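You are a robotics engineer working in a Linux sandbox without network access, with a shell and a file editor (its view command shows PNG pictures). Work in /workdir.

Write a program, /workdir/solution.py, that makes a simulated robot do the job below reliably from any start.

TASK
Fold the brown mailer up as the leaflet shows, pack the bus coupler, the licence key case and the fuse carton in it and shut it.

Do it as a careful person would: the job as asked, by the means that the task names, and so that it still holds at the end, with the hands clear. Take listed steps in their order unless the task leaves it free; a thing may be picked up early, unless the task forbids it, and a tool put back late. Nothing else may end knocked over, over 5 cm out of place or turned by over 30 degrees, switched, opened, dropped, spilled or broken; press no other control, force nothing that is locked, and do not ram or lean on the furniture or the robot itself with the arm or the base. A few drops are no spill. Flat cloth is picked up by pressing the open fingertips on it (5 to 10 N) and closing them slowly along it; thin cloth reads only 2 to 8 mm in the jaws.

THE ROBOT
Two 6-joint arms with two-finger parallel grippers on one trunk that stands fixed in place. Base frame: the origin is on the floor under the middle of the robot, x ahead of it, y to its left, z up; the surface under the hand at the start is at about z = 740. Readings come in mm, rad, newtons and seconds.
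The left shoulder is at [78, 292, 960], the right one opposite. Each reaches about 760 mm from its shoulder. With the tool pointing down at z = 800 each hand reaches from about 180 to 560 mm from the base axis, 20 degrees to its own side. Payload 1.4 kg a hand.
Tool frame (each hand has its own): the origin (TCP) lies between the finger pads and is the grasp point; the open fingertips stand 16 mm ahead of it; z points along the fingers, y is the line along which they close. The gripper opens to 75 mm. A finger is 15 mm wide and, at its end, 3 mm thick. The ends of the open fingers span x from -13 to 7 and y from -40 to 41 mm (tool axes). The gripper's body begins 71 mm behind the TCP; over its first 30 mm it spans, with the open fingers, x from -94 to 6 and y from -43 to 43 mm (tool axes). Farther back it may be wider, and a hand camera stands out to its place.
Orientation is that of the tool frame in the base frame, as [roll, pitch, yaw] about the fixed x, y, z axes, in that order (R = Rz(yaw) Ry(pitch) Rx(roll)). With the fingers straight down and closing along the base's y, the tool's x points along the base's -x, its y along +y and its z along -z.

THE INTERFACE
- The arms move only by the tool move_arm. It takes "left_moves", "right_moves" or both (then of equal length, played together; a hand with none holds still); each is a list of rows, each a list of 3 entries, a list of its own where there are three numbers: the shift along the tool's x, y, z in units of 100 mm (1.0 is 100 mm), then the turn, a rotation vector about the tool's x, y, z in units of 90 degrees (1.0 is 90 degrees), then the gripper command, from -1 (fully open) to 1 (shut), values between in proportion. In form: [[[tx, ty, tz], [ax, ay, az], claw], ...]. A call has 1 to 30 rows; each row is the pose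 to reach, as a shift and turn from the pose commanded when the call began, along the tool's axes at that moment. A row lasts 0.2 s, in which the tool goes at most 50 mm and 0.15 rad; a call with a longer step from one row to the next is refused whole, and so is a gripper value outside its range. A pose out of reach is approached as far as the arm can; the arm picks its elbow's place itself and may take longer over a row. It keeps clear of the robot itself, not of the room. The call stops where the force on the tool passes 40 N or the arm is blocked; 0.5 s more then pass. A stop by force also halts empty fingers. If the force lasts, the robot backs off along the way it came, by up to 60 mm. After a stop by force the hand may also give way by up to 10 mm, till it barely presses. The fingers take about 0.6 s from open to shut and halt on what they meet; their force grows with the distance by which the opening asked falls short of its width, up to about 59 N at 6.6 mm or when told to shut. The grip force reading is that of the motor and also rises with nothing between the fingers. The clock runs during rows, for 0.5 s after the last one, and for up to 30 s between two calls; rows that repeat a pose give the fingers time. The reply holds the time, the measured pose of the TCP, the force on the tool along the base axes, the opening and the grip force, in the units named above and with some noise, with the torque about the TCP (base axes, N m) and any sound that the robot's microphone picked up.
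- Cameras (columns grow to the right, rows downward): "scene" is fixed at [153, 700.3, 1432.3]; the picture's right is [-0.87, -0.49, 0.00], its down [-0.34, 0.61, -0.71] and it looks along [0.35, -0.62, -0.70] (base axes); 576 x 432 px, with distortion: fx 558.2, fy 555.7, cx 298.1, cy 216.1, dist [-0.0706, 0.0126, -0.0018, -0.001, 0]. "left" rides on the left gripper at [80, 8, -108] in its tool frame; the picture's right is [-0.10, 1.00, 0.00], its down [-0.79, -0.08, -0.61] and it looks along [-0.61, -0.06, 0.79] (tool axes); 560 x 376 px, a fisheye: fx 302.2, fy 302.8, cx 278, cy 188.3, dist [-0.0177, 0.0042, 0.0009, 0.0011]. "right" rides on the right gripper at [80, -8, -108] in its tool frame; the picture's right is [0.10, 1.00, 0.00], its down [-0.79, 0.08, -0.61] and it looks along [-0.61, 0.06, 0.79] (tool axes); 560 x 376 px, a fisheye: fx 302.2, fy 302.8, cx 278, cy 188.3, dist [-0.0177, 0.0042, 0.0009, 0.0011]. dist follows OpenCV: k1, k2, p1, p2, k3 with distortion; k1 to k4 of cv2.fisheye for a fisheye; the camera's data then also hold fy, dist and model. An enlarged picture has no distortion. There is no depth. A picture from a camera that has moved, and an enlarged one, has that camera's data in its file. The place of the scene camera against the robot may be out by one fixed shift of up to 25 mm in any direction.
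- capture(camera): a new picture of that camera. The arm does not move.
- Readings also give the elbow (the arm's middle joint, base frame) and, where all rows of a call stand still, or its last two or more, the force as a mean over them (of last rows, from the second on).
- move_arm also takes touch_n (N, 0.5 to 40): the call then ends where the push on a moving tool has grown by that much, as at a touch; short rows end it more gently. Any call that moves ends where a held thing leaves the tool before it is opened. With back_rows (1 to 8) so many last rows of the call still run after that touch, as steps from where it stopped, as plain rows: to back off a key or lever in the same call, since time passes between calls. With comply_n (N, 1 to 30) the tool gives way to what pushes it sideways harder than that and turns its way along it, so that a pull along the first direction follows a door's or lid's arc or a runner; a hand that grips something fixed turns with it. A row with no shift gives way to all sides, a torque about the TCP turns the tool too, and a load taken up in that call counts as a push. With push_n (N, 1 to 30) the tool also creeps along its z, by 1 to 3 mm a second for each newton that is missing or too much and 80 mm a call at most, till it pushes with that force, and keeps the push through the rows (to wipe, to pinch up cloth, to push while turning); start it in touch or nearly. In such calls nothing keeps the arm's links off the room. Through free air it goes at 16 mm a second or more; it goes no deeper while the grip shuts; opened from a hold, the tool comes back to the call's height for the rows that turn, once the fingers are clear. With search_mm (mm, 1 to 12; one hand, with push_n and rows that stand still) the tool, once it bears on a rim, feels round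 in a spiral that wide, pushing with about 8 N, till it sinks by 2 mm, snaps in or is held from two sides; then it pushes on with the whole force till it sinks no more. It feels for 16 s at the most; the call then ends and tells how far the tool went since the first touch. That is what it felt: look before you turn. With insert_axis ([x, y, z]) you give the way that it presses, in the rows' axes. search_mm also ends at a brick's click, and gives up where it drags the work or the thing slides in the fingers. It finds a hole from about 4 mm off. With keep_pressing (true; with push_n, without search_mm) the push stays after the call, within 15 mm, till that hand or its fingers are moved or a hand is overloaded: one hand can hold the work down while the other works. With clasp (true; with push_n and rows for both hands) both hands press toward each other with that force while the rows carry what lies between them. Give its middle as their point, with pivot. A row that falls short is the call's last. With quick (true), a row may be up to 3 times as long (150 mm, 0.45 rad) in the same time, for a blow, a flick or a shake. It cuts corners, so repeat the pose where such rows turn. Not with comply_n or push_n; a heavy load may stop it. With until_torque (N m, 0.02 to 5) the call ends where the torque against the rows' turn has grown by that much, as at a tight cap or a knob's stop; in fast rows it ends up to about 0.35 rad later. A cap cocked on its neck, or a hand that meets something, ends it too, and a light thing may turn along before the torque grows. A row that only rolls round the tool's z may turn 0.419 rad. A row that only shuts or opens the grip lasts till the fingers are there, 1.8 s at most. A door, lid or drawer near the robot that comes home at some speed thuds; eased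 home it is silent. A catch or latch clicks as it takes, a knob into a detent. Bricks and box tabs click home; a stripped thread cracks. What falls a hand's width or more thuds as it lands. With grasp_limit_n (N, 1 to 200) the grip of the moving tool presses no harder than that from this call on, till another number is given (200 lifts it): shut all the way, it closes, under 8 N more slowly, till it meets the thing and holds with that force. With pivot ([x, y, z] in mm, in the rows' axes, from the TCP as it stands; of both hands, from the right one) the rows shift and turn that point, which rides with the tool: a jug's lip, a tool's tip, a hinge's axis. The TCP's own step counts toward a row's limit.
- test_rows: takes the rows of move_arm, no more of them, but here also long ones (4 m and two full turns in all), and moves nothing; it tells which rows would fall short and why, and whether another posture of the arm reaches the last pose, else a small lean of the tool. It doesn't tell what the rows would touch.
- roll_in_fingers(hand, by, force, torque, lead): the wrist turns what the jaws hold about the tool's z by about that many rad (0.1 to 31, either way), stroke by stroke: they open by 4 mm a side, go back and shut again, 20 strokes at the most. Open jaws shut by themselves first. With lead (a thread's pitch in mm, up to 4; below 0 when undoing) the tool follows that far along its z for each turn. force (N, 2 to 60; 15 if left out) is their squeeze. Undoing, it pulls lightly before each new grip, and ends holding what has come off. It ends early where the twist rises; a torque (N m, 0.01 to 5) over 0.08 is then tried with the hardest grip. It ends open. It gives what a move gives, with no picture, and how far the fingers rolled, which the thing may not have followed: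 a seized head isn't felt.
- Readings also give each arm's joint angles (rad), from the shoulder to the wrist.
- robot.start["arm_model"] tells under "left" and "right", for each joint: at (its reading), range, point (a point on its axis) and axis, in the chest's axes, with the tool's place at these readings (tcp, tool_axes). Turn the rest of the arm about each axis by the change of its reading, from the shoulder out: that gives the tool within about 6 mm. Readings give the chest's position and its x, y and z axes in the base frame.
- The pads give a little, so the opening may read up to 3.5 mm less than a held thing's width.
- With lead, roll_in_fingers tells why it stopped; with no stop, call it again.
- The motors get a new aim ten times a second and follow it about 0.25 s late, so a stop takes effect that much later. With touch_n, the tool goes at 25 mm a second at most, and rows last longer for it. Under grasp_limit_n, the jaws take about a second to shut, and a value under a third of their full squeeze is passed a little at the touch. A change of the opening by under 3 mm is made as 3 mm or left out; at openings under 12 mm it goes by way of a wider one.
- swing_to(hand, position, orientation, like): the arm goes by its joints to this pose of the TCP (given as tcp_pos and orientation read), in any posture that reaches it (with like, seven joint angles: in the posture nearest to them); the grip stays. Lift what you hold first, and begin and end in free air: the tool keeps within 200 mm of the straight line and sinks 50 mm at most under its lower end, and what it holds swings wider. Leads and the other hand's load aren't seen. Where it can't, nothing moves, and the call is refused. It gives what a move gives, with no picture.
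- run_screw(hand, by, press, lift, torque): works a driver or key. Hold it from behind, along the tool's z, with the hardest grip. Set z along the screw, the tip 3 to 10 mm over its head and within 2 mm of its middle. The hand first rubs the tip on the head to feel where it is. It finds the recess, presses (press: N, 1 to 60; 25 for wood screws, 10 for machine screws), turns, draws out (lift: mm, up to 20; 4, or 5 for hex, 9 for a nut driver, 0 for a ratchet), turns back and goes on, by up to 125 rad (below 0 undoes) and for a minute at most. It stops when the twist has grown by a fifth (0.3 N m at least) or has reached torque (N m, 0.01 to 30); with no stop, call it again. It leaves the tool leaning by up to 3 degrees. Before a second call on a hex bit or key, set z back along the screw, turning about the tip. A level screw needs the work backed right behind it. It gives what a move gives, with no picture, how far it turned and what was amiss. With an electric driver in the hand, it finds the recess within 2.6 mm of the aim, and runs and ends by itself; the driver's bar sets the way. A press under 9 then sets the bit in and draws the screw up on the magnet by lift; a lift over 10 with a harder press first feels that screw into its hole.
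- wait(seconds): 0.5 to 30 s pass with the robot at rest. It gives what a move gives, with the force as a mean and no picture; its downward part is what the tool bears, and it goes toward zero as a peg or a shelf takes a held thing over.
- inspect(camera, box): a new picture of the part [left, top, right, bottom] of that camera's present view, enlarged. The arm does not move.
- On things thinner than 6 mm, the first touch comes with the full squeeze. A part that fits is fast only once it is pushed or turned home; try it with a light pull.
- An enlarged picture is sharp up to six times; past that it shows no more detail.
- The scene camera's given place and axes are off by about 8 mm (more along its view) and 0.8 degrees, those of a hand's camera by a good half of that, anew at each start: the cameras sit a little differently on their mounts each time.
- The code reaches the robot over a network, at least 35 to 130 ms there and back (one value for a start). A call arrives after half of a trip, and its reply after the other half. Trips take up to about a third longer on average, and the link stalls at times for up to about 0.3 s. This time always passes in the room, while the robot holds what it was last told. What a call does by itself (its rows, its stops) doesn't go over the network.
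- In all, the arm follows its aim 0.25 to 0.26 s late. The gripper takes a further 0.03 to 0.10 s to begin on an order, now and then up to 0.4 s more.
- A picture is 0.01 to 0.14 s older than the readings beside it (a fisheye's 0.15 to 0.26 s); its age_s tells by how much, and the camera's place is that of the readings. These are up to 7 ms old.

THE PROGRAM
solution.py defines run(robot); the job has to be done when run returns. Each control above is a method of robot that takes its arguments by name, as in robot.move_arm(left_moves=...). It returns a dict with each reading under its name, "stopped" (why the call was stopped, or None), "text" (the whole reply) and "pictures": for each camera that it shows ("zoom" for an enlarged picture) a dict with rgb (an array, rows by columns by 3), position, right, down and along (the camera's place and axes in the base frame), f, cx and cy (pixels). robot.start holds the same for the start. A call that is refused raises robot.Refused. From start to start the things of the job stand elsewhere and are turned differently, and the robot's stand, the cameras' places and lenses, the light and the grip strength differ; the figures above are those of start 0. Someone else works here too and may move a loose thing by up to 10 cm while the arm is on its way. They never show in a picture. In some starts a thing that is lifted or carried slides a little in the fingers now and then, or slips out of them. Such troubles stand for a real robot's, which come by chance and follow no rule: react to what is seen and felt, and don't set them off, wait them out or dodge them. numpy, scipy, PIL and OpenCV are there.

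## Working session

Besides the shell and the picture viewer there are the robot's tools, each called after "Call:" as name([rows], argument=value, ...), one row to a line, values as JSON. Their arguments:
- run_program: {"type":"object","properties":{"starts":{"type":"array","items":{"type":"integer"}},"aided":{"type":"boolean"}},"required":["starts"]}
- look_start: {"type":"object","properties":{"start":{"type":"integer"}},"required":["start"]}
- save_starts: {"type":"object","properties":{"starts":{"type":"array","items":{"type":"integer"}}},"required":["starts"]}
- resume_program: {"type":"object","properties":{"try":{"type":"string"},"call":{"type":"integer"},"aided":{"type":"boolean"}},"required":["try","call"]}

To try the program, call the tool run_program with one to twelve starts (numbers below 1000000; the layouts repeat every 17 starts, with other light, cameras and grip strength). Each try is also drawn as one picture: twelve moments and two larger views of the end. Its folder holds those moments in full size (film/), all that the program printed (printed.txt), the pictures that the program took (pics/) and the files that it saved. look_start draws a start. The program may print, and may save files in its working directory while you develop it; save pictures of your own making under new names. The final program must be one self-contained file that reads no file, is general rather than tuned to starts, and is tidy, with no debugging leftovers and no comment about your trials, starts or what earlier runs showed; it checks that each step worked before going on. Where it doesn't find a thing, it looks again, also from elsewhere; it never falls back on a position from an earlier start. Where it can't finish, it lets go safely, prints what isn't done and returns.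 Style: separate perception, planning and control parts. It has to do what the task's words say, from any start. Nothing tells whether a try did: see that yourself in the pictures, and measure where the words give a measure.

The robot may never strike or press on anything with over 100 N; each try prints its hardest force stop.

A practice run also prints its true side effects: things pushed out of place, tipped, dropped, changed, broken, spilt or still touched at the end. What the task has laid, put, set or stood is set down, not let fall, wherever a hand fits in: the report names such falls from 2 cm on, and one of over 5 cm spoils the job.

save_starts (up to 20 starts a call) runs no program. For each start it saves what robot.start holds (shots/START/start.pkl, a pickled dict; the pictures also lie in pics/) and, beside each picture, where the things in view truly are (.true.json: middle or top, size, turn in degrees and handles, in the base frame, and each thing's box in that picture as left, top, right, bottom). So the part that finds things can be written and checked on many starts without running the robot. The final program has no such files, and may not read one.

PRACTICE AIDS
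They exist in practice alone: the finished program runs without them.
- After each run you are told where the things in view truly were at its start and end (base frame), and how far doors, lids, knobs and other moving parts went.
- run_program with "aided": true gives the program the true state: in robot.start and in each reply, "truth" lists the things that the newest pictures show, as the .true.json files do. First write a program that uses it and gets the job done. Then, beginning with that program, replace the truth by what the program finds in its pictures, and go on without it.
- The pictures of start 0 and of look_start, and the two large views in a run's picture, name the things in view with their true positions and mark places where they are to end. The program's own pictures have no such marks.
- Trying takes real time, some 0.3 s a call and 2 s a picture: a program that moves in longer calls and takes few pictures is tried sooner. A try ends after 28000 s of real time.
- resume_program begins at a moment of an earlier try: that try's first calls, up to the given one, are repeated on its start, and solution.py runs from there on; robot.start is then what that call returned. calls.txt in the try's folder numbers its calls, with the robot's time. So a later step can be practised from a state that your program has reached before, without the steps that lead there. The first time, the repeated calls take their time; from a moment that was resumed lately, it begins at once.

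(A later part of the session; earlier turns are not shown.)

```bash
cd /workdir; cat src/g_job.py
```

```text
# ======================================================================================
# The job
# ======================================================================================

class Job:
    def __init__(self, robot):
        self.arms = Arms(robot)
        self.box = self.room = self.route = self.holder = self.load = None
        self.angles, self.lid_height = dict.fromkeys(PANELS, 0.0), np.inf
        self.things = {}
        self.groups, self.frames, self.touches = [], [], []

    @contextmanager
    def guarded(self, work):
        """Where a move is stopped, the hands let go and the job goes on after the block."""
        try:
            yield
        except Stopped as stop:
            print(f"Letting go while {work}: {stop}")
            self.let_go()

    # ---- looking ---------------------------------------------------------------------

    def go_home(self, *hands):
        self.arms.swing(**{hand: home_pose(hand) for hand in hands or HANDS})

    def look_from(self, hand, pose):
        self.arms.swing(rest=2, **{hand: pose})
        return self.arms.look(hand)

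    def find_blank(self):
        self.go_home()
        self.arms.swing(rest=2, **{hand: survey_poses(hand)[0] for hand in HANDS})
        views = [self.arms.look(hand) for hand in HANDS]
        guess = search_blank(views)
        for view in views:
            sighting = sight_blank(view, guess)
            if sighting:
                self.box = blank_frame(view, sighting)
        if self.box is None:
            raise Failure("the flat mailer was not found")
        self.go_home()

    def learn_arms(self):
        for _ in range(3):
            with self.guarded("measuring the blank"):
                if self.measure_arms():
                    return
            self.arms.adopt({hand: ArmModel(hand) for hand in HANDS})
        raise Failure("the blank could not be measured")

    def measure_arms(self):
        """Views of the blank and a touch on it tell how the arms truly lie; tells whether the blank lay still."""
        self.find_blank()
        self.groups, self.frames, self.touches, sightings = [], [], [], []
        for hand in HANDS:
            sightings += [sight_blank(self.look_from(hand, pose), self.box)
                          for pose in calibration_poses(hand, self.box) if self.arms.models[hand].reaches(pose)]
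            self.go_home(hand)
        if any(sum(seen.hand == hand for seen in sightings if seen) < 4 for hand in HANDS):
            return False
        self.note_sightings(sightings, self.box)
        self.feel_blank()
        self.look_at_blank(self.box)
        before, after = self.frames
        return before.near(after, 8, 3) and all_agree(self.groups[0], self.arms.models, before)

    def note_sightings(self, group, frame):
        self.groups.append([sighting for sighting in group if sighting])
        models, self.frames = calibrate(self.groups, [*self.frames, frame], self.touches)
        self.arms.adopt(models)
        self.box = self.frames[-1]

    def feel_blank(self):
        """Both hands come down on the blank, which tells the true height of the fingertips."""
        grip = Frame(self.box.x, self.box.y, np.clip(wrap(self.box.yaw, 90), -30, 30))
        self.arms.swing(**drag_poses(grip, 90))
        self.arms.move(**drag_poses(grip, 20))
        for height in (2, -3, -8, -13):
            self.arms.move(step=8, **{hand: pressing(pose, 4) for hand, pose in drag_poses(grip, height).items()})
            if all(self.arms.push(hand)[2] < -3.5 for hand in HANDS):
                break
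        self.touches = [(hand, self.arms.read_tip(hand), TABLE_Z + CARD) for hand in HANDS]
        self.lift_off(*HANDS)
        self.go_home()

    def look_at_blank(self, guess):
        group = []
        for hand in HANDS:
            view = self.look_from(hand, overview_pose(hand, guess))
            group.append(sight_blank(view, guess) or sight_blank(view, search_blank([view])))
            self.go_home(hand)
            if group[-1]:
                guess = blank_frame(view, group[-1])
        self.note_sightings(group, guess)

    def survey(self, *hands):
        views = []
        for poses in zip(*map(survey_poses, hands)):
            self.arms.swing(rest=2, **dict(zip(hands, poses)))
            views += [self.arms.look(hand) for hand in hands]
        self.go_home(*hands)
        return views

    def find_things(self, *names):
        views = self.survey(*HANDS)
        for name in names:
            self.things[name] = find_thing(name, views, TableMap(3.0))
            if self.things[name] is None:
                raise Failure(f"the {name} was not found")
        return views

    def look_round(self):
        self.room = Room(self.find_things(*THINGS), self.box, self.things)
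        self.route = plan_route(self.room, self.box)

    def approach(self, name, hand, hover):
        """Brings a hand over a thing and looks again; tells whether the thing lies about where it was expected."""
        expected = self.things[name]
        place = find_thing(name, [self.look_from(hand, hover)], TableMap.around(expected))
        if place is None:
            self.go_home(hand)
            self.find_things(name)
            return False
        self.things[name] = place
        return np.linalg.norm(place.origin - expected.origin) < 25 and abs(wrap(place.yaw - expected.yaw, 180)) < 15

    def make_sure_of(self, name, hand):
        """A look from close by, whether a thing still lies where it was seen."""
        if bare_share(self.arms.look(hand), thing_top(name, self.things[name])) > 0.2:
            raise Stopped(f"the {name} no longer lies where it was seen")

    def observe(self, hand, creases=()):
        """Looks where the mailer stands and how far some creases, which were just worked on, are folded."""
        guesses = [{**self.angles, **{name: rest_of(name).usual for name in creases}}, self.angles]
        if "lid" in creases:
            guesses.append(SHUT)
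        for _ in range(3):
            views = [self.look_from(hand, pose) for pose in mailer_poses(hand, self.box)]
            self.go_home(hand)
            box, angles, share = read_mailer(views, self.box, guesses, {"back", "front", "lid", *creases})
            if share > 0.68:
                self.box, self.angles = box, angles
                return views
            self.box = search_mailer(views, self.box, guesses[0])
        raise Failure("the mailer was not seen where and as it should be")

    def is_folded(self, crease):
        return self.angles[crease] >= rest_of(crease).least

    # ---- making room -----------------------------------------------------------------

    def mailer_points(self):
        return np.vstack(placed_plates(self.box, self.angles))

    def places_for(self, name, keep_clear):
        place = self.things[name]
        others = [thing_rim(*thing) for thing in self.things.items() if thing[0] != name]
        in_the_way = np.vstack([self.mailer_points(), *others])
        return parking_places(self.room, nearer_hand(place), place, in_the_way, keep_clear)

    def tow(self, name, goal):
        hand = nearer_hand(self.things[name])
        if self.approach(name, hand, over_thing(hand, self.things[name])):
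            with self.guarded(f"towing the {name}"):
                self.draw_thing(name, hand, goal)
            self.approach(name, hand, over_thing(hand, self.things[name]))
        self.go_home(hand)

    def draw_thing(self, name, hand, goal):
        """The fingertips press on a thing and draw it over the table."""
        arms, start, up = self.arms, self.things[name], THING_HEIGHT - 5
        pull = (goal.origin - start.origin) / max(np.linalg.norm(goal.origin - start.origin), 1)
        arms.move(rest=3, **{hand: tow_pose(hand, start, 45)})
        self.make_sure_of(name, hand)
        arms.move(step=8, **{hand: [tow_pose(hand, start, THING_HEIGHT), tow_pose(hand, start, up, 3.5)]})
        if arms.tip(hand).p[2] < TABLE_Z + up - 0.5:
            raise Stopped("the fingertips came down beside it")
        arms.move(step=10, **{hand: [tow_pose(hand, place, up, 3.5, pull) for place in way(start, goal, count=5)]})
        self.things[name] = goal
        self.lift_off(hand)

    def clear_way(self):
        swept = swept_points(self.box, self.route).reshape(-1, 3)
        for name in THINGS:
            for margin in (25, 18, 12, 6):
                if distances(thing_rim(name, self.things[name]), swept).min() > margin:
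                    break
                self.tow(name, self.places_for(name, swept)[0])

    # ---- sliding the blank -----------------------------------------------------------

    def slide_blank(self, goal):
        for _ in range(8):
            if self.box.near(goal, 20, 7):
                return
            turn, shift = wrap(goal.yaw - self.box.yaw), (goal.origin - self.box.origin)[:2]
            share = 1 / np.ceil(max(abs(turn) / 56, np.linalg.norm(shift) / 130))
            with self.guarded("sliding the blank"):
                self.drag(share * turn, share * shift)
            self.look_at_blank(self.box)
            if not self.groups[-1]:
                self.observe("right")
        raise Failure("the blank could not be turned")

    def drag(self, turn, shift):
        arms, box = self.arms, self.box
        stroke = 1.38 * turn + 5 * np.sign(turn)
        start, end = Frame(box.x, box.y, -stroke / 2), Frame(box.x + shift[0], box.y + shift[1], stroke / 2)
        arms.swing(**drag_poses(start, 90))
        arms.move(step=15, **{hand: [raised(pose, 10), pressing(pose, 4)]
                              for hand, pose in drag_poses(start, CARD).items()})
        arms.move(step=9, **drag_stroke(start, end))
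        self.box = Frame(end.x, end.y, box.yaw + turn)
        self.lift_off(*HANDS)
        self.go_home()

    # ---- holding and lifting ---------------------------------------------------------

    def press(self, hand, pose, down=12):
        self.arms.swing(**{hand: backed_off(raised(pose, 40), 130)})
        self.arms.move(**{hand: [backed_off(raised(pose, 12), 30), raised(pose, 12)]})
        self.arms.move(step=10, **{hand: [pose, pressing(pose, down)]})

    def lift_off(self, *hands):
        tips = {hand: self.arms.tip(hand) for hand in hands}
        self.arms.move(step=15, **{hand: [tip, raised(tip, 10)] for hand, tip in tips.items()})
        self.arms.move(**{hand: [backed_off(raised(tip, 10), 30), backed_off(raised(tip, 40), 100)]
                          for hand, tip in tips.items()})

    def let_go(self):
        """Sets down what is carried and frees both hands, last the one that holds the mailer."""
        holder, load, self.holder, self.load = self.holder, self.load, None, None
        if load and self.arms.opening(load.hand) > 30:
            with suppress(Stopped):
                self.put_back(load)
        for hand in sorted(HANDS, key=lambda hand: hand == holder):
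            self.free_hand(hand)

    def free_hand(self, hand):
        """A hand stops pushing, opens a little and draws back."""
        arms, tip = self.arms, self.arms.tip(hand)
        opened = tip._replace(gap=MAX_GAP if tip.p[2] > TABLE_Z + WALL + 15 else min(tip.gap + 20, MAX_GAP))
        if arms.aims[hand].force.any():
            with suppress(Stopped):
                arms.move(step=10, **{hand: tip._replace(gap=arms.aims[hand].gap)})
        with suppress(Stopped):
            arms.move(step=10, rest=3, squeeze=200, **{hand: opened})
        with suppress(Stopped):
            arms.move(step=20, **{hand: [backed_off(opened, 45), raised(backed_off(opened, 70), 60)]})
        with suppress(Stopped):
            self.go_home(hand)

    def catch_edge(self, flap):
        """Presses one corner of the fingertips against the edge of a flat flap.

        Returns a function that gives the pose which holds that edge at an angle.
        """
        arms, hand = self.arms, flap.hand

        def beside(out, up, inward=0.0, upward=0.0):
            return flap.cornered(flap.at(flap.length + out, up, 3, inward, upward), *LIFTING_CORNER)

        arms.swing(**{hand: flap.at(flap.length + 14, 100, 5)})
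        arms.move(**{hand: beside(12, 12)})
        arms.move(step=8, **{hand: beside(12, -1, upward=-5)})
        table = flap.locate(arms.tip(hand))[1]
        arms.move(step=6, **{hand: [beside(12, table), beside(2, table, flap.preload),
                                    beside(2, table, flap.preload, -6)]})
        edge = flap.locate(arms.tip(hand))[0]

        def holding(angle, load, axes=LIFTING_CORNER):
            return raised(flap.cornered(flap.around(edge, angle, 0, 1.5, load, flap.preload), *axes), table)

        return holding

    def scoop(self, flap, height, load):
        """Drags the edge of a long flap up by friction and rolls the fingertips under it.

        The far corner of the fingertips lifts; tilting then brings their near corner below the card.
        """
        holding = self.catch_edge(flap)
        lift = [(0, 3, 10, -10), (0.07, 3, 10, -10), (0.2, 3, 10, -10), (0.33, 3, 10, -10), (0.5, 3, -26, -10),
                (0.65, 28, -26, -5), (0.85, 52, -24, 0), (1, 70, -22, 0)]
        path = [holding(np.degrees(np.arcsin(share * height / flap.length)), load, axes) for share, *axes in lift]
        self.arms.move(step=12, turn=6, **{flap.hand: path})

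    def crease(self, flap, leans, start, top=170, radius=52):
        """With the fingertips behind a flap, folds it over, waits for it to set and lets it back gently."""
        def on_flap(angle, share=1.0):
            return flap.around(radius, angle, np.interp(angle, *leans), 4,
                               share * crease_moment(flap.width, angle) / radius)

        self.arms.move(step=12, **{flap.hand: [on_flap(a) for a in range(start, top + 1, 5)]})
        self.arms.wait(8)
        self.arms.move(step=10, **{flap.hand: [on_flap(a, np.interp(a, (0.47 * top, 0.85 * top), (0, 1)))
                                               for a in np.linspace(top, 0.38 * top, top // 12)]})

    # ---- the leaflet's steps ---------------------------------------------------------

    def raise_back(self, attempt):
        if self.angles["back"] < 10:
            self.slide_blank(self.route.sideways)
        arms, work = self.arms, self.box.turned(-90)
        along, preload = SCOOPS[attempt % len(SCOOPS)]
        chain = Flap("left", work, BASE_X, TUCK_END - BASE_X, 2 * EAR_Y, max(along, 365 - work.x), preload)
        self.press("right", work.pose(0, -28, CARD, tool_axes(0, -50)), 16)
        self.scoop(chain, 60, 0.3)
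        arms.move(step=10, left=[chain.around(radius, a, lean, 4, crease_moment(chain.width, a) / radius)
                                 for radius, a, lean in LID_LIFT])
        self.crease(chain, ((55, 100), (70, 45)), 55)
        arms.move(left=[chain.at(70, 45, 60), chain.at(200, 110, 30)])
        self.go_home("left")
        self.lift_off("right")
        self.go_home("right")
< truncated lines 317-443 >
...(f"{OTHER[hand]} outer") else (98, 102, 108):
            if self.angles["back"] > 81:
                return
            path = [behind_back(hand, self.box, a) for a in (52, 75, 86, top, 88, 82, 72, 52)]
            behind, aside = shifted(path[0], 42 * self.box.R[:, 0]), 85 * SIDE[hand] * self.box.R[:, 1]
            self.arms.swing(**{hand: raised(shifted(behind, aside), 30)})
            self.arms.move(**{hand: [shifted(behind, aside), behind]})
            self.arms.move(step=8, **{hand: path})
            self.arms.move(**{hand: [shifted(path[0], aside), raised(shifted(path[0], aside), 120)]})
            self.observe(hand, ["back"])

    def reach_under_side(self, hand, *beyond):
        """The other hand, which holds the front wall, tilts the mailer so that the fingertips get under the flap."""
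        arms, holder = self.arms, OTHER[hand]
        flap = Flap(hand, self.box, BASE_Y, FLAP_END - BASE_Y, 2 * BASE_X, along=-25)
        hold = arms.aims[holder]
        level = hold._replace(force=np.zeros(3))
        arms.swing(**{hand: flap.at(flap.length + 40, 80, 55)})
        arms.move(step=8, turn=2, **{holder: [level, tilted(level, self.box, hand, 12)]})
        arms.move(**{hand: flap.at(flap.length + 20, 28, 55)})
        arms.move(step=15, **{hand: [flap.at(*place) for place in ((flap.length - 24, 28, 55), *beyond)]})
        arms.move(step=8, turn=2, **{holder: [level, hold]})
        return flap

    def raise_side(self, hand):
        arms, flap = self.arms, self.reach_under_side(hand)
        arms.move(step=10, **{hand: [flap.around(*point, 4, 0.9) for point in SIDE_LIFT]})
        if np.linalg.norm(arms.tip(hand).p - arms.aims[hand].p) > 14:
            raise Stopped("the side flap has caught on something")
        if bare_share(arms.look(hand), flat_side(hand, self.box)) < 0.5:
            raise Stopped("the side flap still lies on the table")

    def crease_side(self, hand):
        """Lifting a bent flap by its end would only bend it further, so the fingertips push the outer wall itself."""
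        flap = self.reach_under_side(hand, (56, 24, 62))
        path = [flap.around(56, angle, 62, 4, angle / 25) for angle in (26, 45, 60, 75, 90)]
        self.arms.move(step=8, **{hand: path})
        self.arms.wait(6)
        self.arms.move(step=8, **{hand: path[-2::-1]})
        self.arms.move(**{hand: [flap.at(flap.length - 24, 28, 55), flap.at(flap.length + 40, 60, 55)]})

    def lock_side(self, hand):
        """While the jaws keep the tab over its slot, the palm presses the wall down till it clicks."""
        arms, box, hold = self.arms, self.box, self.arms.aims[OTHER[hand]]
        for down in (14, 17, 20, 22):
            self.pinch_side(hand)
            try:
                arms.insist(hand, [wall_pinch(hand, box, 20, 0, 2), wall_pinch(hand, box, 14, 0, down)], step=5, rest=2)
                arms.insist(hand, wall_pinch(hand, box, 14, 13, down), rest=3)
            except Stopped:
                arms.move(step=10, **{OTHER[hand]: hold})
            arms.insist(hand, wall_pinch(hand, box, 28, 13), step=10)
            if "click" in arms.heard:
                break
        arms.move(rest=2, squeeze=200, **{hand: wall_pinch(hand, box, 28, 30)})
        arms.move(**{hand: backed_off(wall_pinch(hand, box, 40, 30), 110)})

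    def pinch_side(self, hand):
        """A firm pinch brings the tab over its slot; then the jaws ease, if need be by taking a new grip."""
        arms, pinch = self.arms, wall_pinch(hand, self.box, 30, 0)
        arms.insist(hand, pinch, squeeze=200, rest=4)
        if arms.opening(hand) < 1.7 * CARD:
            raise Stopped("the side wall is not in the jaws")
        arms.insist(hand, pinch, squeeze=4, rest=2)
        for _ in range(3):
            if arms.grip_force(hand) > 15:
                arms.insist(hand, pinch._replace(gap=13.0), rest=2)
                arms.insist(hand, pinch, squeeze=7, rest=5)

    def bring_in_reach(self, name):
        """Tows a thing that can't be gripped where it lies to where it can. Returns the grip."""
        for _ in range(4):
            model = self.arms.models[nearer_hand(self.things[name])]
            in_the_way = np.vstack([self.mailer_points(), self.room.standing])
            grip = choose_grip(model, self.things[name], in_the_way)
            if grip:
                return grip
            places = self.places_for(name, self.mailer_points())
            self.tow(name, next((place for place in places if all(
                choose_grip(model, place.turned(turn), in_the_way) for turn in (0, -15, 15))), places[0]))
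        raise Failure(f"the {name} could not be brought within reach")

    def pick(self, name):
        for _ in range(4):
            hand, place, lean = self.bring_in_reach(name)
            if self.approach(name, hand, before_grip(place, lean)):
                seen = self.things[name]
                self.take(name, Grip(hand, Frame(seen.x, seen.y, place.yaw + wrap(seen.yaw - place.yaw, 180)), lean))
                return
            self.go_home(hand)
        raise Failure(f"the {name} could not be picked up")

    def take(self, name, grip):
        arms, width, (hand, place, lean) = self.arms, THINGS[name].width, grip
        gap = min(width + 26, MAX_GAP)
        arms.move(rest=3, **{hand: item_grip(place, lean, 55, gap)})
        self.make_sure_of(name, hand)
        arms.follow(hand, [item_grip(place, lean, up, gap) for up in (36, 22, 4)], 12)
        self.make_sure_of(name, hand)
        arms.move(squeeze=25, rest=6, **{hand: arms.aims[hand]._replace(gap=0.0)})
        if abs(arms.opening(hand) - width) > 6:
            raise Stopped("the jaws did not close on its sides")
        self.load = grip
        arms.move(step=20, **{hand: item_grip(place, lean, CARRY_HEIGHT, 0)})

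    def put_in(self, name, floor):
        """A thing hangs a little toward the side that the hand leans to, so the jaws go past the middle."""
        arms, gap, (hand, _, lean) = self.arms, THINGS[name].width + 7, self.load

        def at(*place):
            return over_box(hand, self.box, lean, *place)

        arms.swing(**{hand: at(-10, 250, CARRY_HEIGHT)})
        arms.move(**{hand: [at(-10, -8, CARRY_HEIGHT), at(9, -8, 90)]})
        arms.move(step=15, **{hand: at(9, -8, floor + 17)})
        arms.move(step=5, **{hand: at(9, -8, floor + 7, 0, 3)})
        if arms.tip(hand).p[2] > arms.aims[hand].p[2] + 12:
            raise Stopped(f"the {name} came down on something")
        self.load = None
        arms.move(rest=4, squeeze=200, **{hand: at(9, -8, floor + 8, gap)})
        arms.move(step=20, **{hand: [at(9, -8, 50, gap), at(-10, 0, CARRY_HEIGHT, gap)]})
        arms.move(**{hand: at(-15, 250, 130, gap)})

    def put_back(self, load):
        arms, (hand, place, lean) = self.arms, load
        tip = arms.tip(hand)._replace(gap=0.0)
        arms.move(step=15, **{hand: raised(tip, TABLE_Z + CARRY_HEIGHT + 20 - tip.p[2])})
        arms.move(**{hand: over_box(hand, self.box, lean, -15, 250, CARRY_HEIGHT + 10)})
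        arms.swing(**{hand: item_grip(place, lean, CARRY_HEIGHT, 0)})
        arms.move(step=10, **{hand: [item_grip(place, lean, 14, 0), item_grip(place, lean, 4, 0, 2)]})

    def pack(self, name):
        floor = CARD + THING_HEIGHT * (len(THINGS) - len(self.things))
        for _ in range(6):
            hand = nearer_hand(self.things[name])
            with self.guarded(f"packing the {name}"):
                self.centre_mailer(OTHER[hand])
                self.pick(name)
                self.put_in(name, floor)
            if lies_inside(name, self.observe(hand), self.box, floor):
                del self.things[name]
                return
            self.find_things(name)
        raise Failure(f"the {name} could not be put in")

    def fold_lid_flaps(self, hand):
        """Folds the wing on a hand's side, and the tuck flap, while the other hand holds the lid."""
        self.centre_mailer(OTHER[hand])
        self.clamp_lid(OTHER[hand])
        if not self.is_folded(f"{hand} wing"):
            self.fold_wing(hand)
        if not self.is_folded("tuck"):
            self.fold_tuck(hand)
        self.go_home(hand)
        self.leave_lid(OTHER[hand])
        self.go_home()

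    def fold_last_wing(self, hand):
        self.hold_front(OTHER[hand])
        self.fold_wing(hand)
        self.go_home(hand)
        self.leave_front()

    def clamp_lid(self, hand):
        arms = self.arms
        arms.swing(**{hand: raised(lid_clamp(hand, self.box, 175, 50), 20)})
        arms.move(**{hand: lid_clamp(hand, self.box, 64, 50)})
        arms.move(squeeze=200, rest=4, **{hand: lid_clamp(hand, self.box, 64, 0)})

    def leave_lid(self, hand):
        self.arms.move(rest=3, **{hand: lid_clamp(hand, self.box, 64, 40)})
        self.arms.move(**{hand: lid_clamp(hand, self.box, 170, 40)})

    def fold_wing(self, hand):
        arms, box = self.arms, self.box
        start = shifted(behind_wing(hand, box, 0), 16 * box.R[:, 0])
        outside = shifted(start, 55 * SIDE[hand] * box.R[:, 1])
        arms.swing(**{hand: raised(outside, 30)})
        arms.move(**{hand: [outside, start]})
        arms.move(step=10, **{hand: [behind_wing(hand, box, a) for a in (*range(0, 151, 10), 158)]})
        arms.wait(6)
        arms.move(step=8, **{hand: [behind_wing(hand, box, a, ramp(a, 90, 150)) for a in range(150, 59, -10)]})
        arms.move(**{hand: backed_off(behind_wing(hand, box, 60, 0), 70)})

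    def fold_tuck(self, hand):
        """The soft wrists need to be told the force: it grows till the flap gives, and the other hand answers it."""
        arms, box, holder = self.arms, self.box, OTHER[hand]
        hold = arms.aims[holder]

        def push_to(angle, push, **options):
            pose = behind_tuck(hand, box, angle, push)
            arms.move(**options, **{hand: pose, holder: hold._replace(force=-pose.force * (1, 1, 0))})

        start = shifted(behind_tuck(hand, box, 0), 16 * box.R[:, 0])
        arms.swing(**{hand: shifted(start, 80 * SIDE[hand] * box.R[:, 1])})
        arms.move(**{hand: start})
        angle, push = 0.0, 1.5
        for _ in range(25):
            push_to(min(angle + 14, 120), push, step=10)
            before, angle = angle, tuck_angle(box, arms.tip(hand))
            if angle > 114:
                break
            push = np.clip(push + (min(before + 12, 118) - angle) / 10, 0.5, 7)
        arms.wait(6)
        for angle, share in ((100, 0.7), (80, 0.3), (60, 0), (40, 0)):
            push_to(angle, share * push, step=8)
        arms.move(**{hand: shifted(behind_tuck(hand, box, 40), 110 * SIDE[hand] * box.R[:, 1])})

    def shut_lid(self, hand):
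        """One hand pinches the tuck flap in and draws the lid down; the other takes it over and presses it home."""
        if self.angles["lid"] < 62:
            self.draw_lid(hand)
            self.touch_lid(OTHER[hand], 66)
            self.leave_corner(hand)
        else:
            self.touch_lid(OTHER[hand], self.angles["lid"])
        self.press_lid(OTHER[hand])

    def draw_lid(self, hand):
        path = closing_path(hand, self.box, max(self.angles["lid"], 0))
        self.arms.swing(**{hand: shifted(raised(path[0], 30), 60 * SIDE[hand] * self.box.R[:, 1])})
        self.arms.move(**{hand: raised(path[0], 15)})
        self.arms.follow(hand, path[1:], 15)

    def touch_lid(self, hand, lid):
        self.arms.swing(**{hand: backed_off(on_lid(hand, self.box, lid, 20), 80)})
        self.arms.move(**{hand: on_lid(hand, self.box, lid, 15)})
        self.arms.move(step=5, **{hand: on_lid(hand, self.box, lid + 2, 0, 2.5)})

    def leave_corner(self, hand):
        released, aside = self.arms.tip(hand)._replace(gap=MAX_GAP), 60 * SIDE[hand] * self.box.R[:, 1]
        self.arms.move(step=3, **{hand: released})
        self.arms.move(**{hand: [backed_off(released, 25), shifted(backed_off(released, 70), aside)]})

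    def press_lid(self, hand):
        arms, box = self.arms, self.box
        arms.move(step=5, **{hand: [on_lid(hand, box, a, 0, down) for a, down in ((78, 3), (88, 3), (92, 4), (94, 8))]})
        self.square_front(OTHER[hand])
        self.lid_height = arms.tip(hand).p[2] - TABLE_Z
        arms.move(step=3, **{hand: [on_lid(hand, box, 90), on_lid(hand, box, 90, 12)]})
        arms.move(**{hand: backed_off(on_lid(hand, box, 90, 40), 80)})
        self.go_home()

    def square_front(self, hand):
        """The tuck flap pushes the front wall outward as it goes in; the fingertips push it back."""
        before = front_grip(hand, self.box, 24, 30, 56, 0)
        against = front_grip(hand, self.box, 6, 30, 56, 0)._replace(force=3 * self.box.R[:, 0])
        self.arms.swing(**{hand: front_grip(hand, self.box, 30, 130, 130, 0)})
        self.arms.move(**{hand: [raised(before, 40), before]})
        self.arms.move(step=6, rest=8, **{hand: against})
        self.arms.move(step=6, **{hand: before})
        self.arms.move(**{hand: [raised(before, 40), front_grip(hand, self.box, 30, 130, 130, 0)]})

    # ---- the whole -------------------------------------------------------------------

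    def achieve(self, creases, eye, step, attempts=3, sound=""):
        """Does a step till the pictures of one hand show its creases folded, and till its sound was heard."""
        self.arms.heard = ""
        for attempt in range(attempts):
            with self.guarded(f"folding the {creases[0]}"):
                step(attempt)
            self.observe(eye, creases)
            unfolded = [name for name in creases if not self.is_folded(name)]
            if not unfolded and sound in self.arms.heard:
                return
        if unfolded:
            raise Failure(f"the {' and the '.join(unfolded)} would not fold")

    def make_room(self):
        self.learn_arms()
        self.look_round()
        self.clear_way()
        self.slide_blank(self.route.via)

    def raise_ends(self):
        self.achieve(["back"], "right", self.raise_back, 8)
        self.achieve(["front"], "right", lambda _: self.raise_front())
        self.turn_ahead()

    def turn_in_ears(self):
        for hand in ("right", "left"):
            self.achieve(ears_of(hand), hand, lambda _: self.fold_ears(hand))

    def roll_sides(self):
        for hand in ("left", "right"):
            creases = [f"{hand} outer", f"{hand} top", f"{hand} inner"]
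            self.achieve(creases, hand, lambda _: self.fold_side(hand), 5, "click")

    def pack_things(self):
        for name in THINGS:
            self.pack(name)

    def fold_flaps(self):
        self.achieve(["right wing", "tuck"], "right", lambda _: self.fold_lid_flaps("right"))
        self.achieve(["left wing"], "left", lambda _: self.fold_last_wing("left"))

    def shut(self):
        for _ in range(2):
            self.achieve(["lid", "tuck"], "right", lambda _: self.shut_lid("right"))
            if self.lid_height < WALL + 4:
                return
        raise Failure("the lid does not go all the way down")
```

```bash
cd /workdir; cat src/e_plan.py
```

```text
# ======================================================================================
# Planning
# ======================================================================================

TABLE_FRICTION = 0.55
DRAG_RADIUS = 105.0
LIFTING_CORNER = (3, 10, -10)
CARRY_HEIGHT = 105.0
# Radius, angle and lean: sliding outward on the lid while it rises makes the back wall's crease give, not the lid's.
LID_LIFT = [(198, 15, 76), (202, 24, 76), (208, 33, 74), (214, 42, 70), (170, 45, 70), (135, 48, 70), (90, 52, 70)]
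SIDE_LIFT = [(122, 18, 56), (120, 30, 60), (115, 45, 66), (112, 60, 66), (112, 75, 66), (112, 90, 66)]
SCOOPS = [(0, 3.2), (0, 3.8), (-20, 2.8), (20, 3.4)]


def home_pose(hand, gap=0.0):
    return WORLD.pose(260, 330 * SIDE[hand], 235, DOWN, gap)


def survey_poses(hand):
    """Views of the table on a hand's side, from the middle outward."""
    s = SIDE[hand]
    return [WORLD.pose(x, s * y, z, tool_axes(-15, s * lean, -s * 90), MAX_GAP)
            for x, y, z, lean in ((310, 200, 290, 0), (350, 330, 250, -8), (340, 450, 260, -14))]


def calibration_poses(hand, blank):
    """Views of the blank in which the wrist is turned in many ways."""
    s = SIDE[hand]
    centre = Frame(np.clip(blank.x, 350, 420), s * np.clip(s * blank.y, 0, 100), 0)
    views = [(0, 60, 170, 0, 0, -90), (0, 130, 130, 10, 25, -45), (-20, 90, 120, -22, 20, -50),
             (-60, 0, 130, -22, 0, 0), (-60, 30, 190, -8, 0, 0), (-40, 90, 100, 0, 48, 0), (-10, 20, 130, -10, 35, 70)]
    return [centre.pose(x, s * y, z, tool_axes(lean_x, s * lean_y, s * spin))
            for x, y, z, lean_x, lean_y, spin in views]


def overview_pose(hand, box):
    """A view of the whole mailer from this hand's side."""
    s = SIDE[hand]
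    return WORLD.pose(min(box.x - 20, 400), s * max(s * box.y + 90, 70), 215, tool_axes(-14, 0, -s * 80), MAX_GAP)


def mailer_poses(hand, box):
    """Views of the mailer that keep to this hand's side of it."""
    s = SIDE[hand]
    x, y = np.clip(box.x, 340, 420), np.clip(s * box.y, -30, 120)
    return [WORLD.pose(x + dx, s * (y + dy), z, tool_axes(lean_x, s * lean_y, s * spin), MAX_GAP)
            for dx, dy, z, lean_x, lean_y, spin in
            ((10, 230, 190, 0, 35, -95), (-20, 140, 215, -14, 8, -80), (-60, 200, 200, -10, 22, -65))]


def backed_off(pose, distance):
    return pose._replace(p=pose.p - distance * pose.R[:, 2])


def shifted(pose, shift):
    return pose._replace(p=pose.p + shift)


def raised(pose, height):
    return shifted(pose, vec(0, 0, height))


def pressing(pose, down):
    return pose._replace(force=pose.force - vec(0, 0, down))


def between(start, end, share):
    x, y, _ = start.origin + share * (end.origin - start.origin)
    return Frame(x, y, start.yaw + share * wrap(end.yaw - start.yaw))


def way(*frames, count=16):
    """Frames along straight ways from each of these to the next."""
    return [between(start, end, t) for start, end in zip(frames, frames[1:]) for t in np.linspace(0, 1, count)]


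Route = namedtuple("Route", "via sideways ahead")


def swept_points(blank, route):
    """Where the blank's rim passes on a route; the lid stands upright on the last leg."""
    flat = BLANK_RIM[0][::3]
    lid_up = np.minimum(flat, (BASE_X, np.inf, CARD))
    return np.array([frame.to_world(flat) for frame in way(blank, route.via, route.sideways)]
                    + [frame.to_world(lid_up) for frame in way(route.sideways, route.ahead)])


def plan_route(room, blank):
    """Where to slide the blank, where to have it lie sideways and where to face ahead, clear of what stands about."""
    ahead = Frame(np.clip(room.edge + 68, 395, 410), 0, 0)
    shifts = [(0, 0), *((far * cosd(a), far * sind(a)) for far in (35, 70) for a in range(0, 360, 45))]
    routes = [Route(Frame(blank.x + dx, blank.y + dy, blank.yaw), Frame(x, y, 90), ahead)
              for dx, dy in shifts for x in range(350, 451, 20) for y in (10, -20) if blank.x + dx >= min(blank.x, 300)]

    def cost(route):
        crowding = np.maximum(25 - distances(swept_points(blank, route), room.standing).min(axis=1), 0)
        return (np.sum(crowding**2) / 2 + np.linalg.norm(route.via.origin - blank.origin)
                + abs(route.sideways.x - max(390, room.edge + 90)) - route.sideways.y)

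    return min(routes, key=cost)


def parking_places(room, hand, place, in_the_way, keep_clear):
    """Places to tow a thing to, the best first: near, free, within reach and away from what is to be kept clear."""
    s = SIDE[hand]
    spots = TableMap(15.0, (max(room.edge + 50, 225), 720), sorted((s * 100, s * 500))).points.reshape(-1, 3)
    lines = place.origin + np.linspace(0, 1, 12)[:, None, None] * (spots - place.origin)
    gaps = distances(lines, np.vstack([room.standing, in_the_way]))
    length, reach = np.linalg.norm(spots - place.origin, axis=1), distances(spots, shoulder(hand)[None])
    lacking = np.maximum([58 - gaps[-1], 75 - distances(spots, keep_clear), reach - 640], 0).sum(axis=0)
    cost = (length * (1 + 0.4 * np.maximum(48 - gaps, 0).mean(axis=0)) + 15 * lacking
            + np.maximum(90 - gaps[-1], 0) + 0.5 * np.maximum(reach - 470, 0))
    return [Frame(*spots[i, :2], place.yaw) for i in np.argsort(cost)]


def tow_pose(hand, place, up, down=0.0, pull=np.zeros(3)):
    """The fingertips over a thing; the hand leans toward a far shoulder, and keeps and leans away from a near trunk."""
    out, near = (place.origin - shoulder(hand))[:2], 1 - ramp(place.x - TRUNK_CORNER[0], 13, 88)
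    lean = vec(37 * near, 0) - np.clip((np.linalg.norm(out) - 420) * 0.2, 0, 45) * out / np.linalg.norm(out)
    force = down * (TABLE_FRICTION * pull - (0, 0, 1))
    return WORLD.pose(place.x + near * (4 + up / 2), place.y, up, tool_axes(*lean, -SIDE[hand] * 75), 0.0, force)


def over_thing(hand, place):
    return backed_off(tow_pose(hand, place, THING_HEIGHT), 110)._replace(gap=MAX_GAP)


def nearer_hand(place):
    return "left" if place.y > 0 else "right"


Grip = namedtuple("Grip", "hand place lean")


def choose_grip(model, place, in_the_way):
    """The most upright grip on a thing that the arm reaches with the hand clear; None if there is none."""
    for lean, frame in product((14, 20, 26, 32), (place, place.turned(180))):
        poses = [before_grip(frame, lean), *(item_grip(frame, lean, up, MAX_GAP) for up in (4, 60, CARRY_HEIGHT))]
        if all(model.reaches(pose, 0.12) and hand_clearance(pose, in_the_way) > 0 for pose in poses):
            return Grip(model.hand, frame, lean)
    return None


def drag_poses(grip, height):
    """Both hands' fingertips on opposite sides of a frame's origin."""
    poses = {}
    for hand, s in SIDE.items():
        tip = grip.to_world((0, s * DRAG_RADIUS, height))
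        out = tip[:2] - shoulder(hand)[:2]
        lean = np.clip((np.linalg.norm(out) - 400) * 0.2, 0, 38)
        poses[hand] = Pose(tip, tool_axes(-lean, s * 20, -s * 60))
    return poses


def drag_stroke(start, end, down=4.0):
    """Paths on which the fingertips, pressing on the blank, slide it from one frame to another."""
    steps = [drag_poses(between(start, end, t), CARD) for t in np.linspace(0, 1, 9)]
    paths = {}
    for hand in HANDS:
        pulls = np.gradient([step[hand].p for step in steps], axis=0)
        paths[hand] = [step[hand]._replace(force=down * (TABLE_FRICTION * pull / np.linalg.norm(pull) - vec(0, 0, 1)))
                       for step, pull in zip(steps, pulls)]
    return paths


class Flap:
    """Fingertip poses at a flap that reaches out toward a hand, hinged at a distance from the middle."""

    def __init__(self, hand, frame, hinge, length, width, along=0.0, preload=3.2):
        self.hand, self.s, self.frame = hand, SIDE[hand], frame
        self.hinge, self.length, self.width, self.along, self.preload = hinge, length, width, along, preload

    def at(self, out, up, lean, inward=0.0, upward=0.0):
        axes = tool_axes(np.interp(lean, (45, 70), (-10, -22)), self.s * lean)
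        return self.frame.pose(self.along, self.s * (self.hinge + out), up, axes, 0.0, (0, -self.s * inward, upward))

    def around(self, radius, angle, lean, behind=0.0, onward=0.0, endwise=0.0):
        """On the outer face of the flap when it stands at angle, pushing it onward and toward its hinge."""
        c, s = cosd(angle), sind(angle)
        return self.at(radius * c + behind * s, CARD / 2 + radius * s - behind * c, lean,
                       onward * s + endwise * c, onward * c - endwise * s)

    def cornered(self, pose, lean, tilt, spin):
        """The pose with the fingertips tilted and spun, so that one of their corners leads."""
        return pose._replace(R=self.frame.R @ tool_axes(tilt, self.s * lean, self.s * spin))

    def locate(self, pose):
        """Distance out from the hinge and height of a pose."""
        local = self.frame.to_local(pose.p)
        return self.s * local[1] - self.hinge, local[2]


def round_lid(work):
    """The left hand's way round the upright lid to the middle of the mailer, while that lies sideways."""
    return [work.pose(-120, y, 200, tool_axes(-10)) for y in (250, 0)]


class Ear:
    """Fingertip poses low on the outer face of an ear; end is 1 for the back wall and -1 for the front wall."""
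    HEIGHT = 13.0

    def __init__(self, hand, box, end, wall_angle):
        self.box, self.s, self.end = box, SIDE[hand], end
        self.inward = vec(-end * sind(wall_angle), 0, cosd(wall_angle))
        self.foot = vec(end * (BASE_X + self.HEIGHT * cosd(wall_angle)), self.s * EAR_Y, CARD / 2 + self.HEIGHT)
        self.axes = tool_axes(-32, self.s * 55) if end > 0 else tool_axes(-10, self.s * 48)

    def behind(self, angle, share=1.0):
        """Past the right angle the fingertips slide outward on the ear, which keeps them from bending its wall back."""
        side = vec(0, self.s, 0)
        along, onward = cosd(angle) * side + sind(angle) * self.inward, cosd(angle) * self.inward - sind(angle) * side
        radius = np.interp(angle, (0, 30, 90, 120, 145), (41, 35, 23, 27, 37))
        clearance = CARD / 2 + 2 + 6 * abs(cosd(angle))
        push = share * np.interp(angle, (0, 20, 90, 135, 150), (0, 1.0, 2.6, 2.2, 5.5 if self.end > 0 else 2.6))
        force = push * (onward + np.interp(angle, (80, 130, 150), (0, 0.8, 0.45)) * along)
        return self.box.pose(*(self.foot + radius * along - clearance * onward), self.axes, 0.0, force)


def behind_back(hand, box, angle, radius=50):
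    """The fingertips, coming from the side, on the outer face of the back wall when it stands at angle."""
    s, c, n = SIDE[hand], cosd(angle), sind(angle)
    push = np.interp(angle, (75, 98), (0, 2.6))
    return box.pose(BASE_X + radius * c + 8 * n, s * 62, CARD / 2 + radius * n - 8 * c, tool_axes(2, s * 63), 0.0,
                    (-push * n, 0, push * c))


def tilted(pose, box, hand, angle):
    """Where a pose goes when the mailer is tilted about the foot of one side, so that this hand's side rises."""
    turn = from_rotvec(np.radians(angle) * SIDE[hand] * box.R[:, 0])
    foot = box.to_world((0, -SIDE[hand] * BASE_Y, 0))
    return pose._replace(p=foot + turn @ (pose.p - foot) + vec(0, 0, 4), R=turn @ pose.R)


def straddle(hand, box, outer, inner, force=(0, 0)):
    """The open jaws with their tips at two points (out from the middle, up) of a side wall's cross-section."""
    s, outer, inner = SIDE[hand], vec(*outer), vec(*inner)
    (out, up), span = (outer + inner) / 2, outer - inner
    axes = tool_axes(-25, s * np.degrees(np.arctan2(-span[1], span[0])))
    return box.pose(-15, s * out, up, axes, min(np.linalg.norm(span), MAX_GAP), (0, s * force[0], force[1]))


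def roll_path(hand, box):
    """One fingertip backs the outer wall while the other takes the inner wall round and down."""
    steps = [((93, 45), (60, 110), (-2, -1)), ((92, 47), (42, 96), (-2, -1.5)), ((92, 48), (34, 76), (-1, -2)),
             ((91, 45), (38, 56), (0, -2)), ((91, 36), (50, 36), (0, -2)), ((91, 30), (62, 30), (0, -2))]
    return [*(straddle(hand, box, *step) for step in steps), wall_pinch(hand, box, 30, 29, out=77)]


def behind_side(hand, box, angle):
    """The open jaws with one fingertip behind the outer wall, which stands at angle, and the other high above it."""
    outer = vec(BASE_Y + 45 * cosd(angle) + 9 * sind(angle), 45 * sind(angle) - 9 * cosd(angle))
    return straddle(hand, box, outer, outer + (-33, 65))


def wall_pinch(hand, box, up, gap, down=0.0, out=85.0):
    """The jaws across a side wall, leaning so far that the palm can come down on the wall's top."""
    s = SIDE[hand]
    return box.pose(28, s * out, up, tool_axes(-44, -s * 2), gap, (0, 0, -down))


def front_grip(hand, box, out, along, up, gap, down=0.0):
    """The jaws across the front wall, out from its upright place and along it toward the hand's side."""
    s = SIDE[hand]
    return box.pose(-BASE_X - out, s * along, up, rot_y(-2) @ rot_z(-s * 90) @ tool_axes(-28), gap, (0, 0, -down))


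def item_grip(frame, lean, up, gap, down=0.0):
    """The jaws across a thing that lies along the frame's x axis; the hand leans toward -x, where its camera is."""
    return frame.pose(0, 0, up + 6 * sind(lean), tool_axes(-lean), gap, (0, 0, -down))


def before_grip(frame, lean):
    """The pose from which the camera sees a thing whole before it is gripped."""
    return backed_off(item_grip(frame, lean, 35, MAX_GAP), 75)


def over_box(hand, box, lean, x, y, up, gap=0.0, down=0.0):
    """The jaws with a thing that lies along the mailer, y toward the hand's side.

    The hand leans away from the lid, or the wrist would come down on the tuck flap's edge.
    """
    s = SIDE[hand]
    pose = item_grip(Frame(*box.to_world((x, s * y, 0))[:2], box.yaw - s * 90), lean, up, gap, down)
    return pose._replace(R=box.R @ rot_y(-10) @ box.R.T @ pose.R)


def lid_clamp(hand, box, out, gap):
    """The jaws, coming from the side over the flat wing, across the upright lid."""
    s = SIDE[hand]
    return box.pose(BASE_X, s * out, 125, tool_axes(0, s * 65, -s * 90), gap)


def behind_wing(hand, box, angle, share=1.0):
    """One fingertip on the outer face of a wing; the other one passes well behind the lid and then backs it."""
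    s, c, n, radius = SIDE[hand], cosd(angle), sind(angle), 42.0
    clearance = CARD / 2 + np.interp(angle, (0, 90, 130), (5, 6, 2))
    x, y = BASE_X - radius * n + clearance * c, WING_Y + radius * c + clearance * n
    gap = BASE_X + CARD / 2 + np.interp(angle, (0, 90, 110, 135), (57, 28, 22, 0)) - x
    push = share * crease_moment(90, angle) / radius
    force = (-push * max(c, 0), -s * push * n, 0)
    return box.pose(x + gap / 2, s * y, 128, tool_axes(np.interp(angle, (0, 130), (-6, 6)), s * 56, s * 90), gap, force)


def lid_section(lid, tuck, radius, clearance):
    """The lid's free edge and a point off the tuck flap's outer face, as (x, z), and the normal of that face."""
    edge = vec(BASE_X, CARD / 2 + LID_X - BASE_X) + (TUCK_X - LID_X) * vec(-sind(lid), cosd(lid))
    along, normal = vec(-sind(lid + tuck), cosd(lid + tuck)), vec(cosd(lid + tuck), sind(lid + tuck))
    return edge, edge + radius * along + (CARD / 2 + clearance) * normal, normal


def behind_tuck(hand, box, angle, push=0.0, radius=48.0):
    """The fingertips on the outer face of the tuck flap while the lid stands upright."""
    s = SIDE[hand]
    _, (x, z), normal = lid_section(0, angle, radius, 4)
    axes = rot_y(np.interp(angle, (30, 100), (0, -20))) @ tool_axes(0, s * 45, -s * 90)
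    return box.pose(x, s * 40, z, axes, 0.0, (-push * normal[0], 0, -push * normal[1]))


def tuck_angle(box, pose):
    """The angle of the tuck flap when the fingertips lie on it."""
    x, z = box.to_local(pose.p)[::2] - lid_section(0, 0, 0, 0)[0]
    return np.degrees(np.arctan2(-x, z) + np.arcsin(min(1, (CARD / 2 + 4) / np.hypot(x, z))))


def corner_pinch(hand, box, lid, tuck, lean, slack=0.0, radius=40.0):
    """One fingertip on the tuck flap and the other, but for some slack, on the lid."""
    s = SIDE[hand]
    edge, front, _ = lid_section(lid, tuck, radius, 2)
    across, normal = vec(cosd(lean), -sind(lean)), vec(cosd(lid), sind(lid))
    gap = min((CARD / 2 + (edge - front) @ normal) / (across @ normal) + slack, MAX_GAP)
    x, z = front + gap / 2 * across
    down = np.interp(tuck, (60, 105), (0, 3))
    return box.pose(x, s * 20, z, rot_y(lean) @ tool_axes(0, s * 25, -s * 90), gap, (0, 0, -down))


def closing_path(hand, box, start):
    """The jaws come down round the lid's corner, pinch the tuck flap in and draw the lid on from its start angle."""
    pinching = [(0, 50, 0, 25), (2, 70, 0, 22), (5, 88, 0, 18), (10, 100, 0, 15)]
    drawing = [(16, 105, 0, 10), (22, 106, 0, 4), (28, 108, 0), (35, 110, -3), (42, 113, -8), (48, 115, -13),
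               (54, 116, -18), (60, 115, -22), (65, 113, -25)]
    steps = [(min(start + lid, 62), *rest) for lid, *rest in pinching]
    steps += [step for step in drawing if step[0] > min(start + 12, 62)]
    return [corner_pinch(hand, box, *step) for step in steps]


def on_lid(hand, box, lid, above=0.0, down=0.0):
    """The fingertips on the lid, near its free edge."""
    s = SIDE[hand]
    edge, _, _ = lid_section(lid, 0, 0, 0)
    x, z = edge - 24 * vec(-sind(lid), cosd(lid)) + (CARD / 2 + 2) * vec(cosd(lid), sind(lid))
    return box.pose(x, s * 48, z + above, tool_axes(-10, s * 48), 0.0, (0, 0, -down))
```

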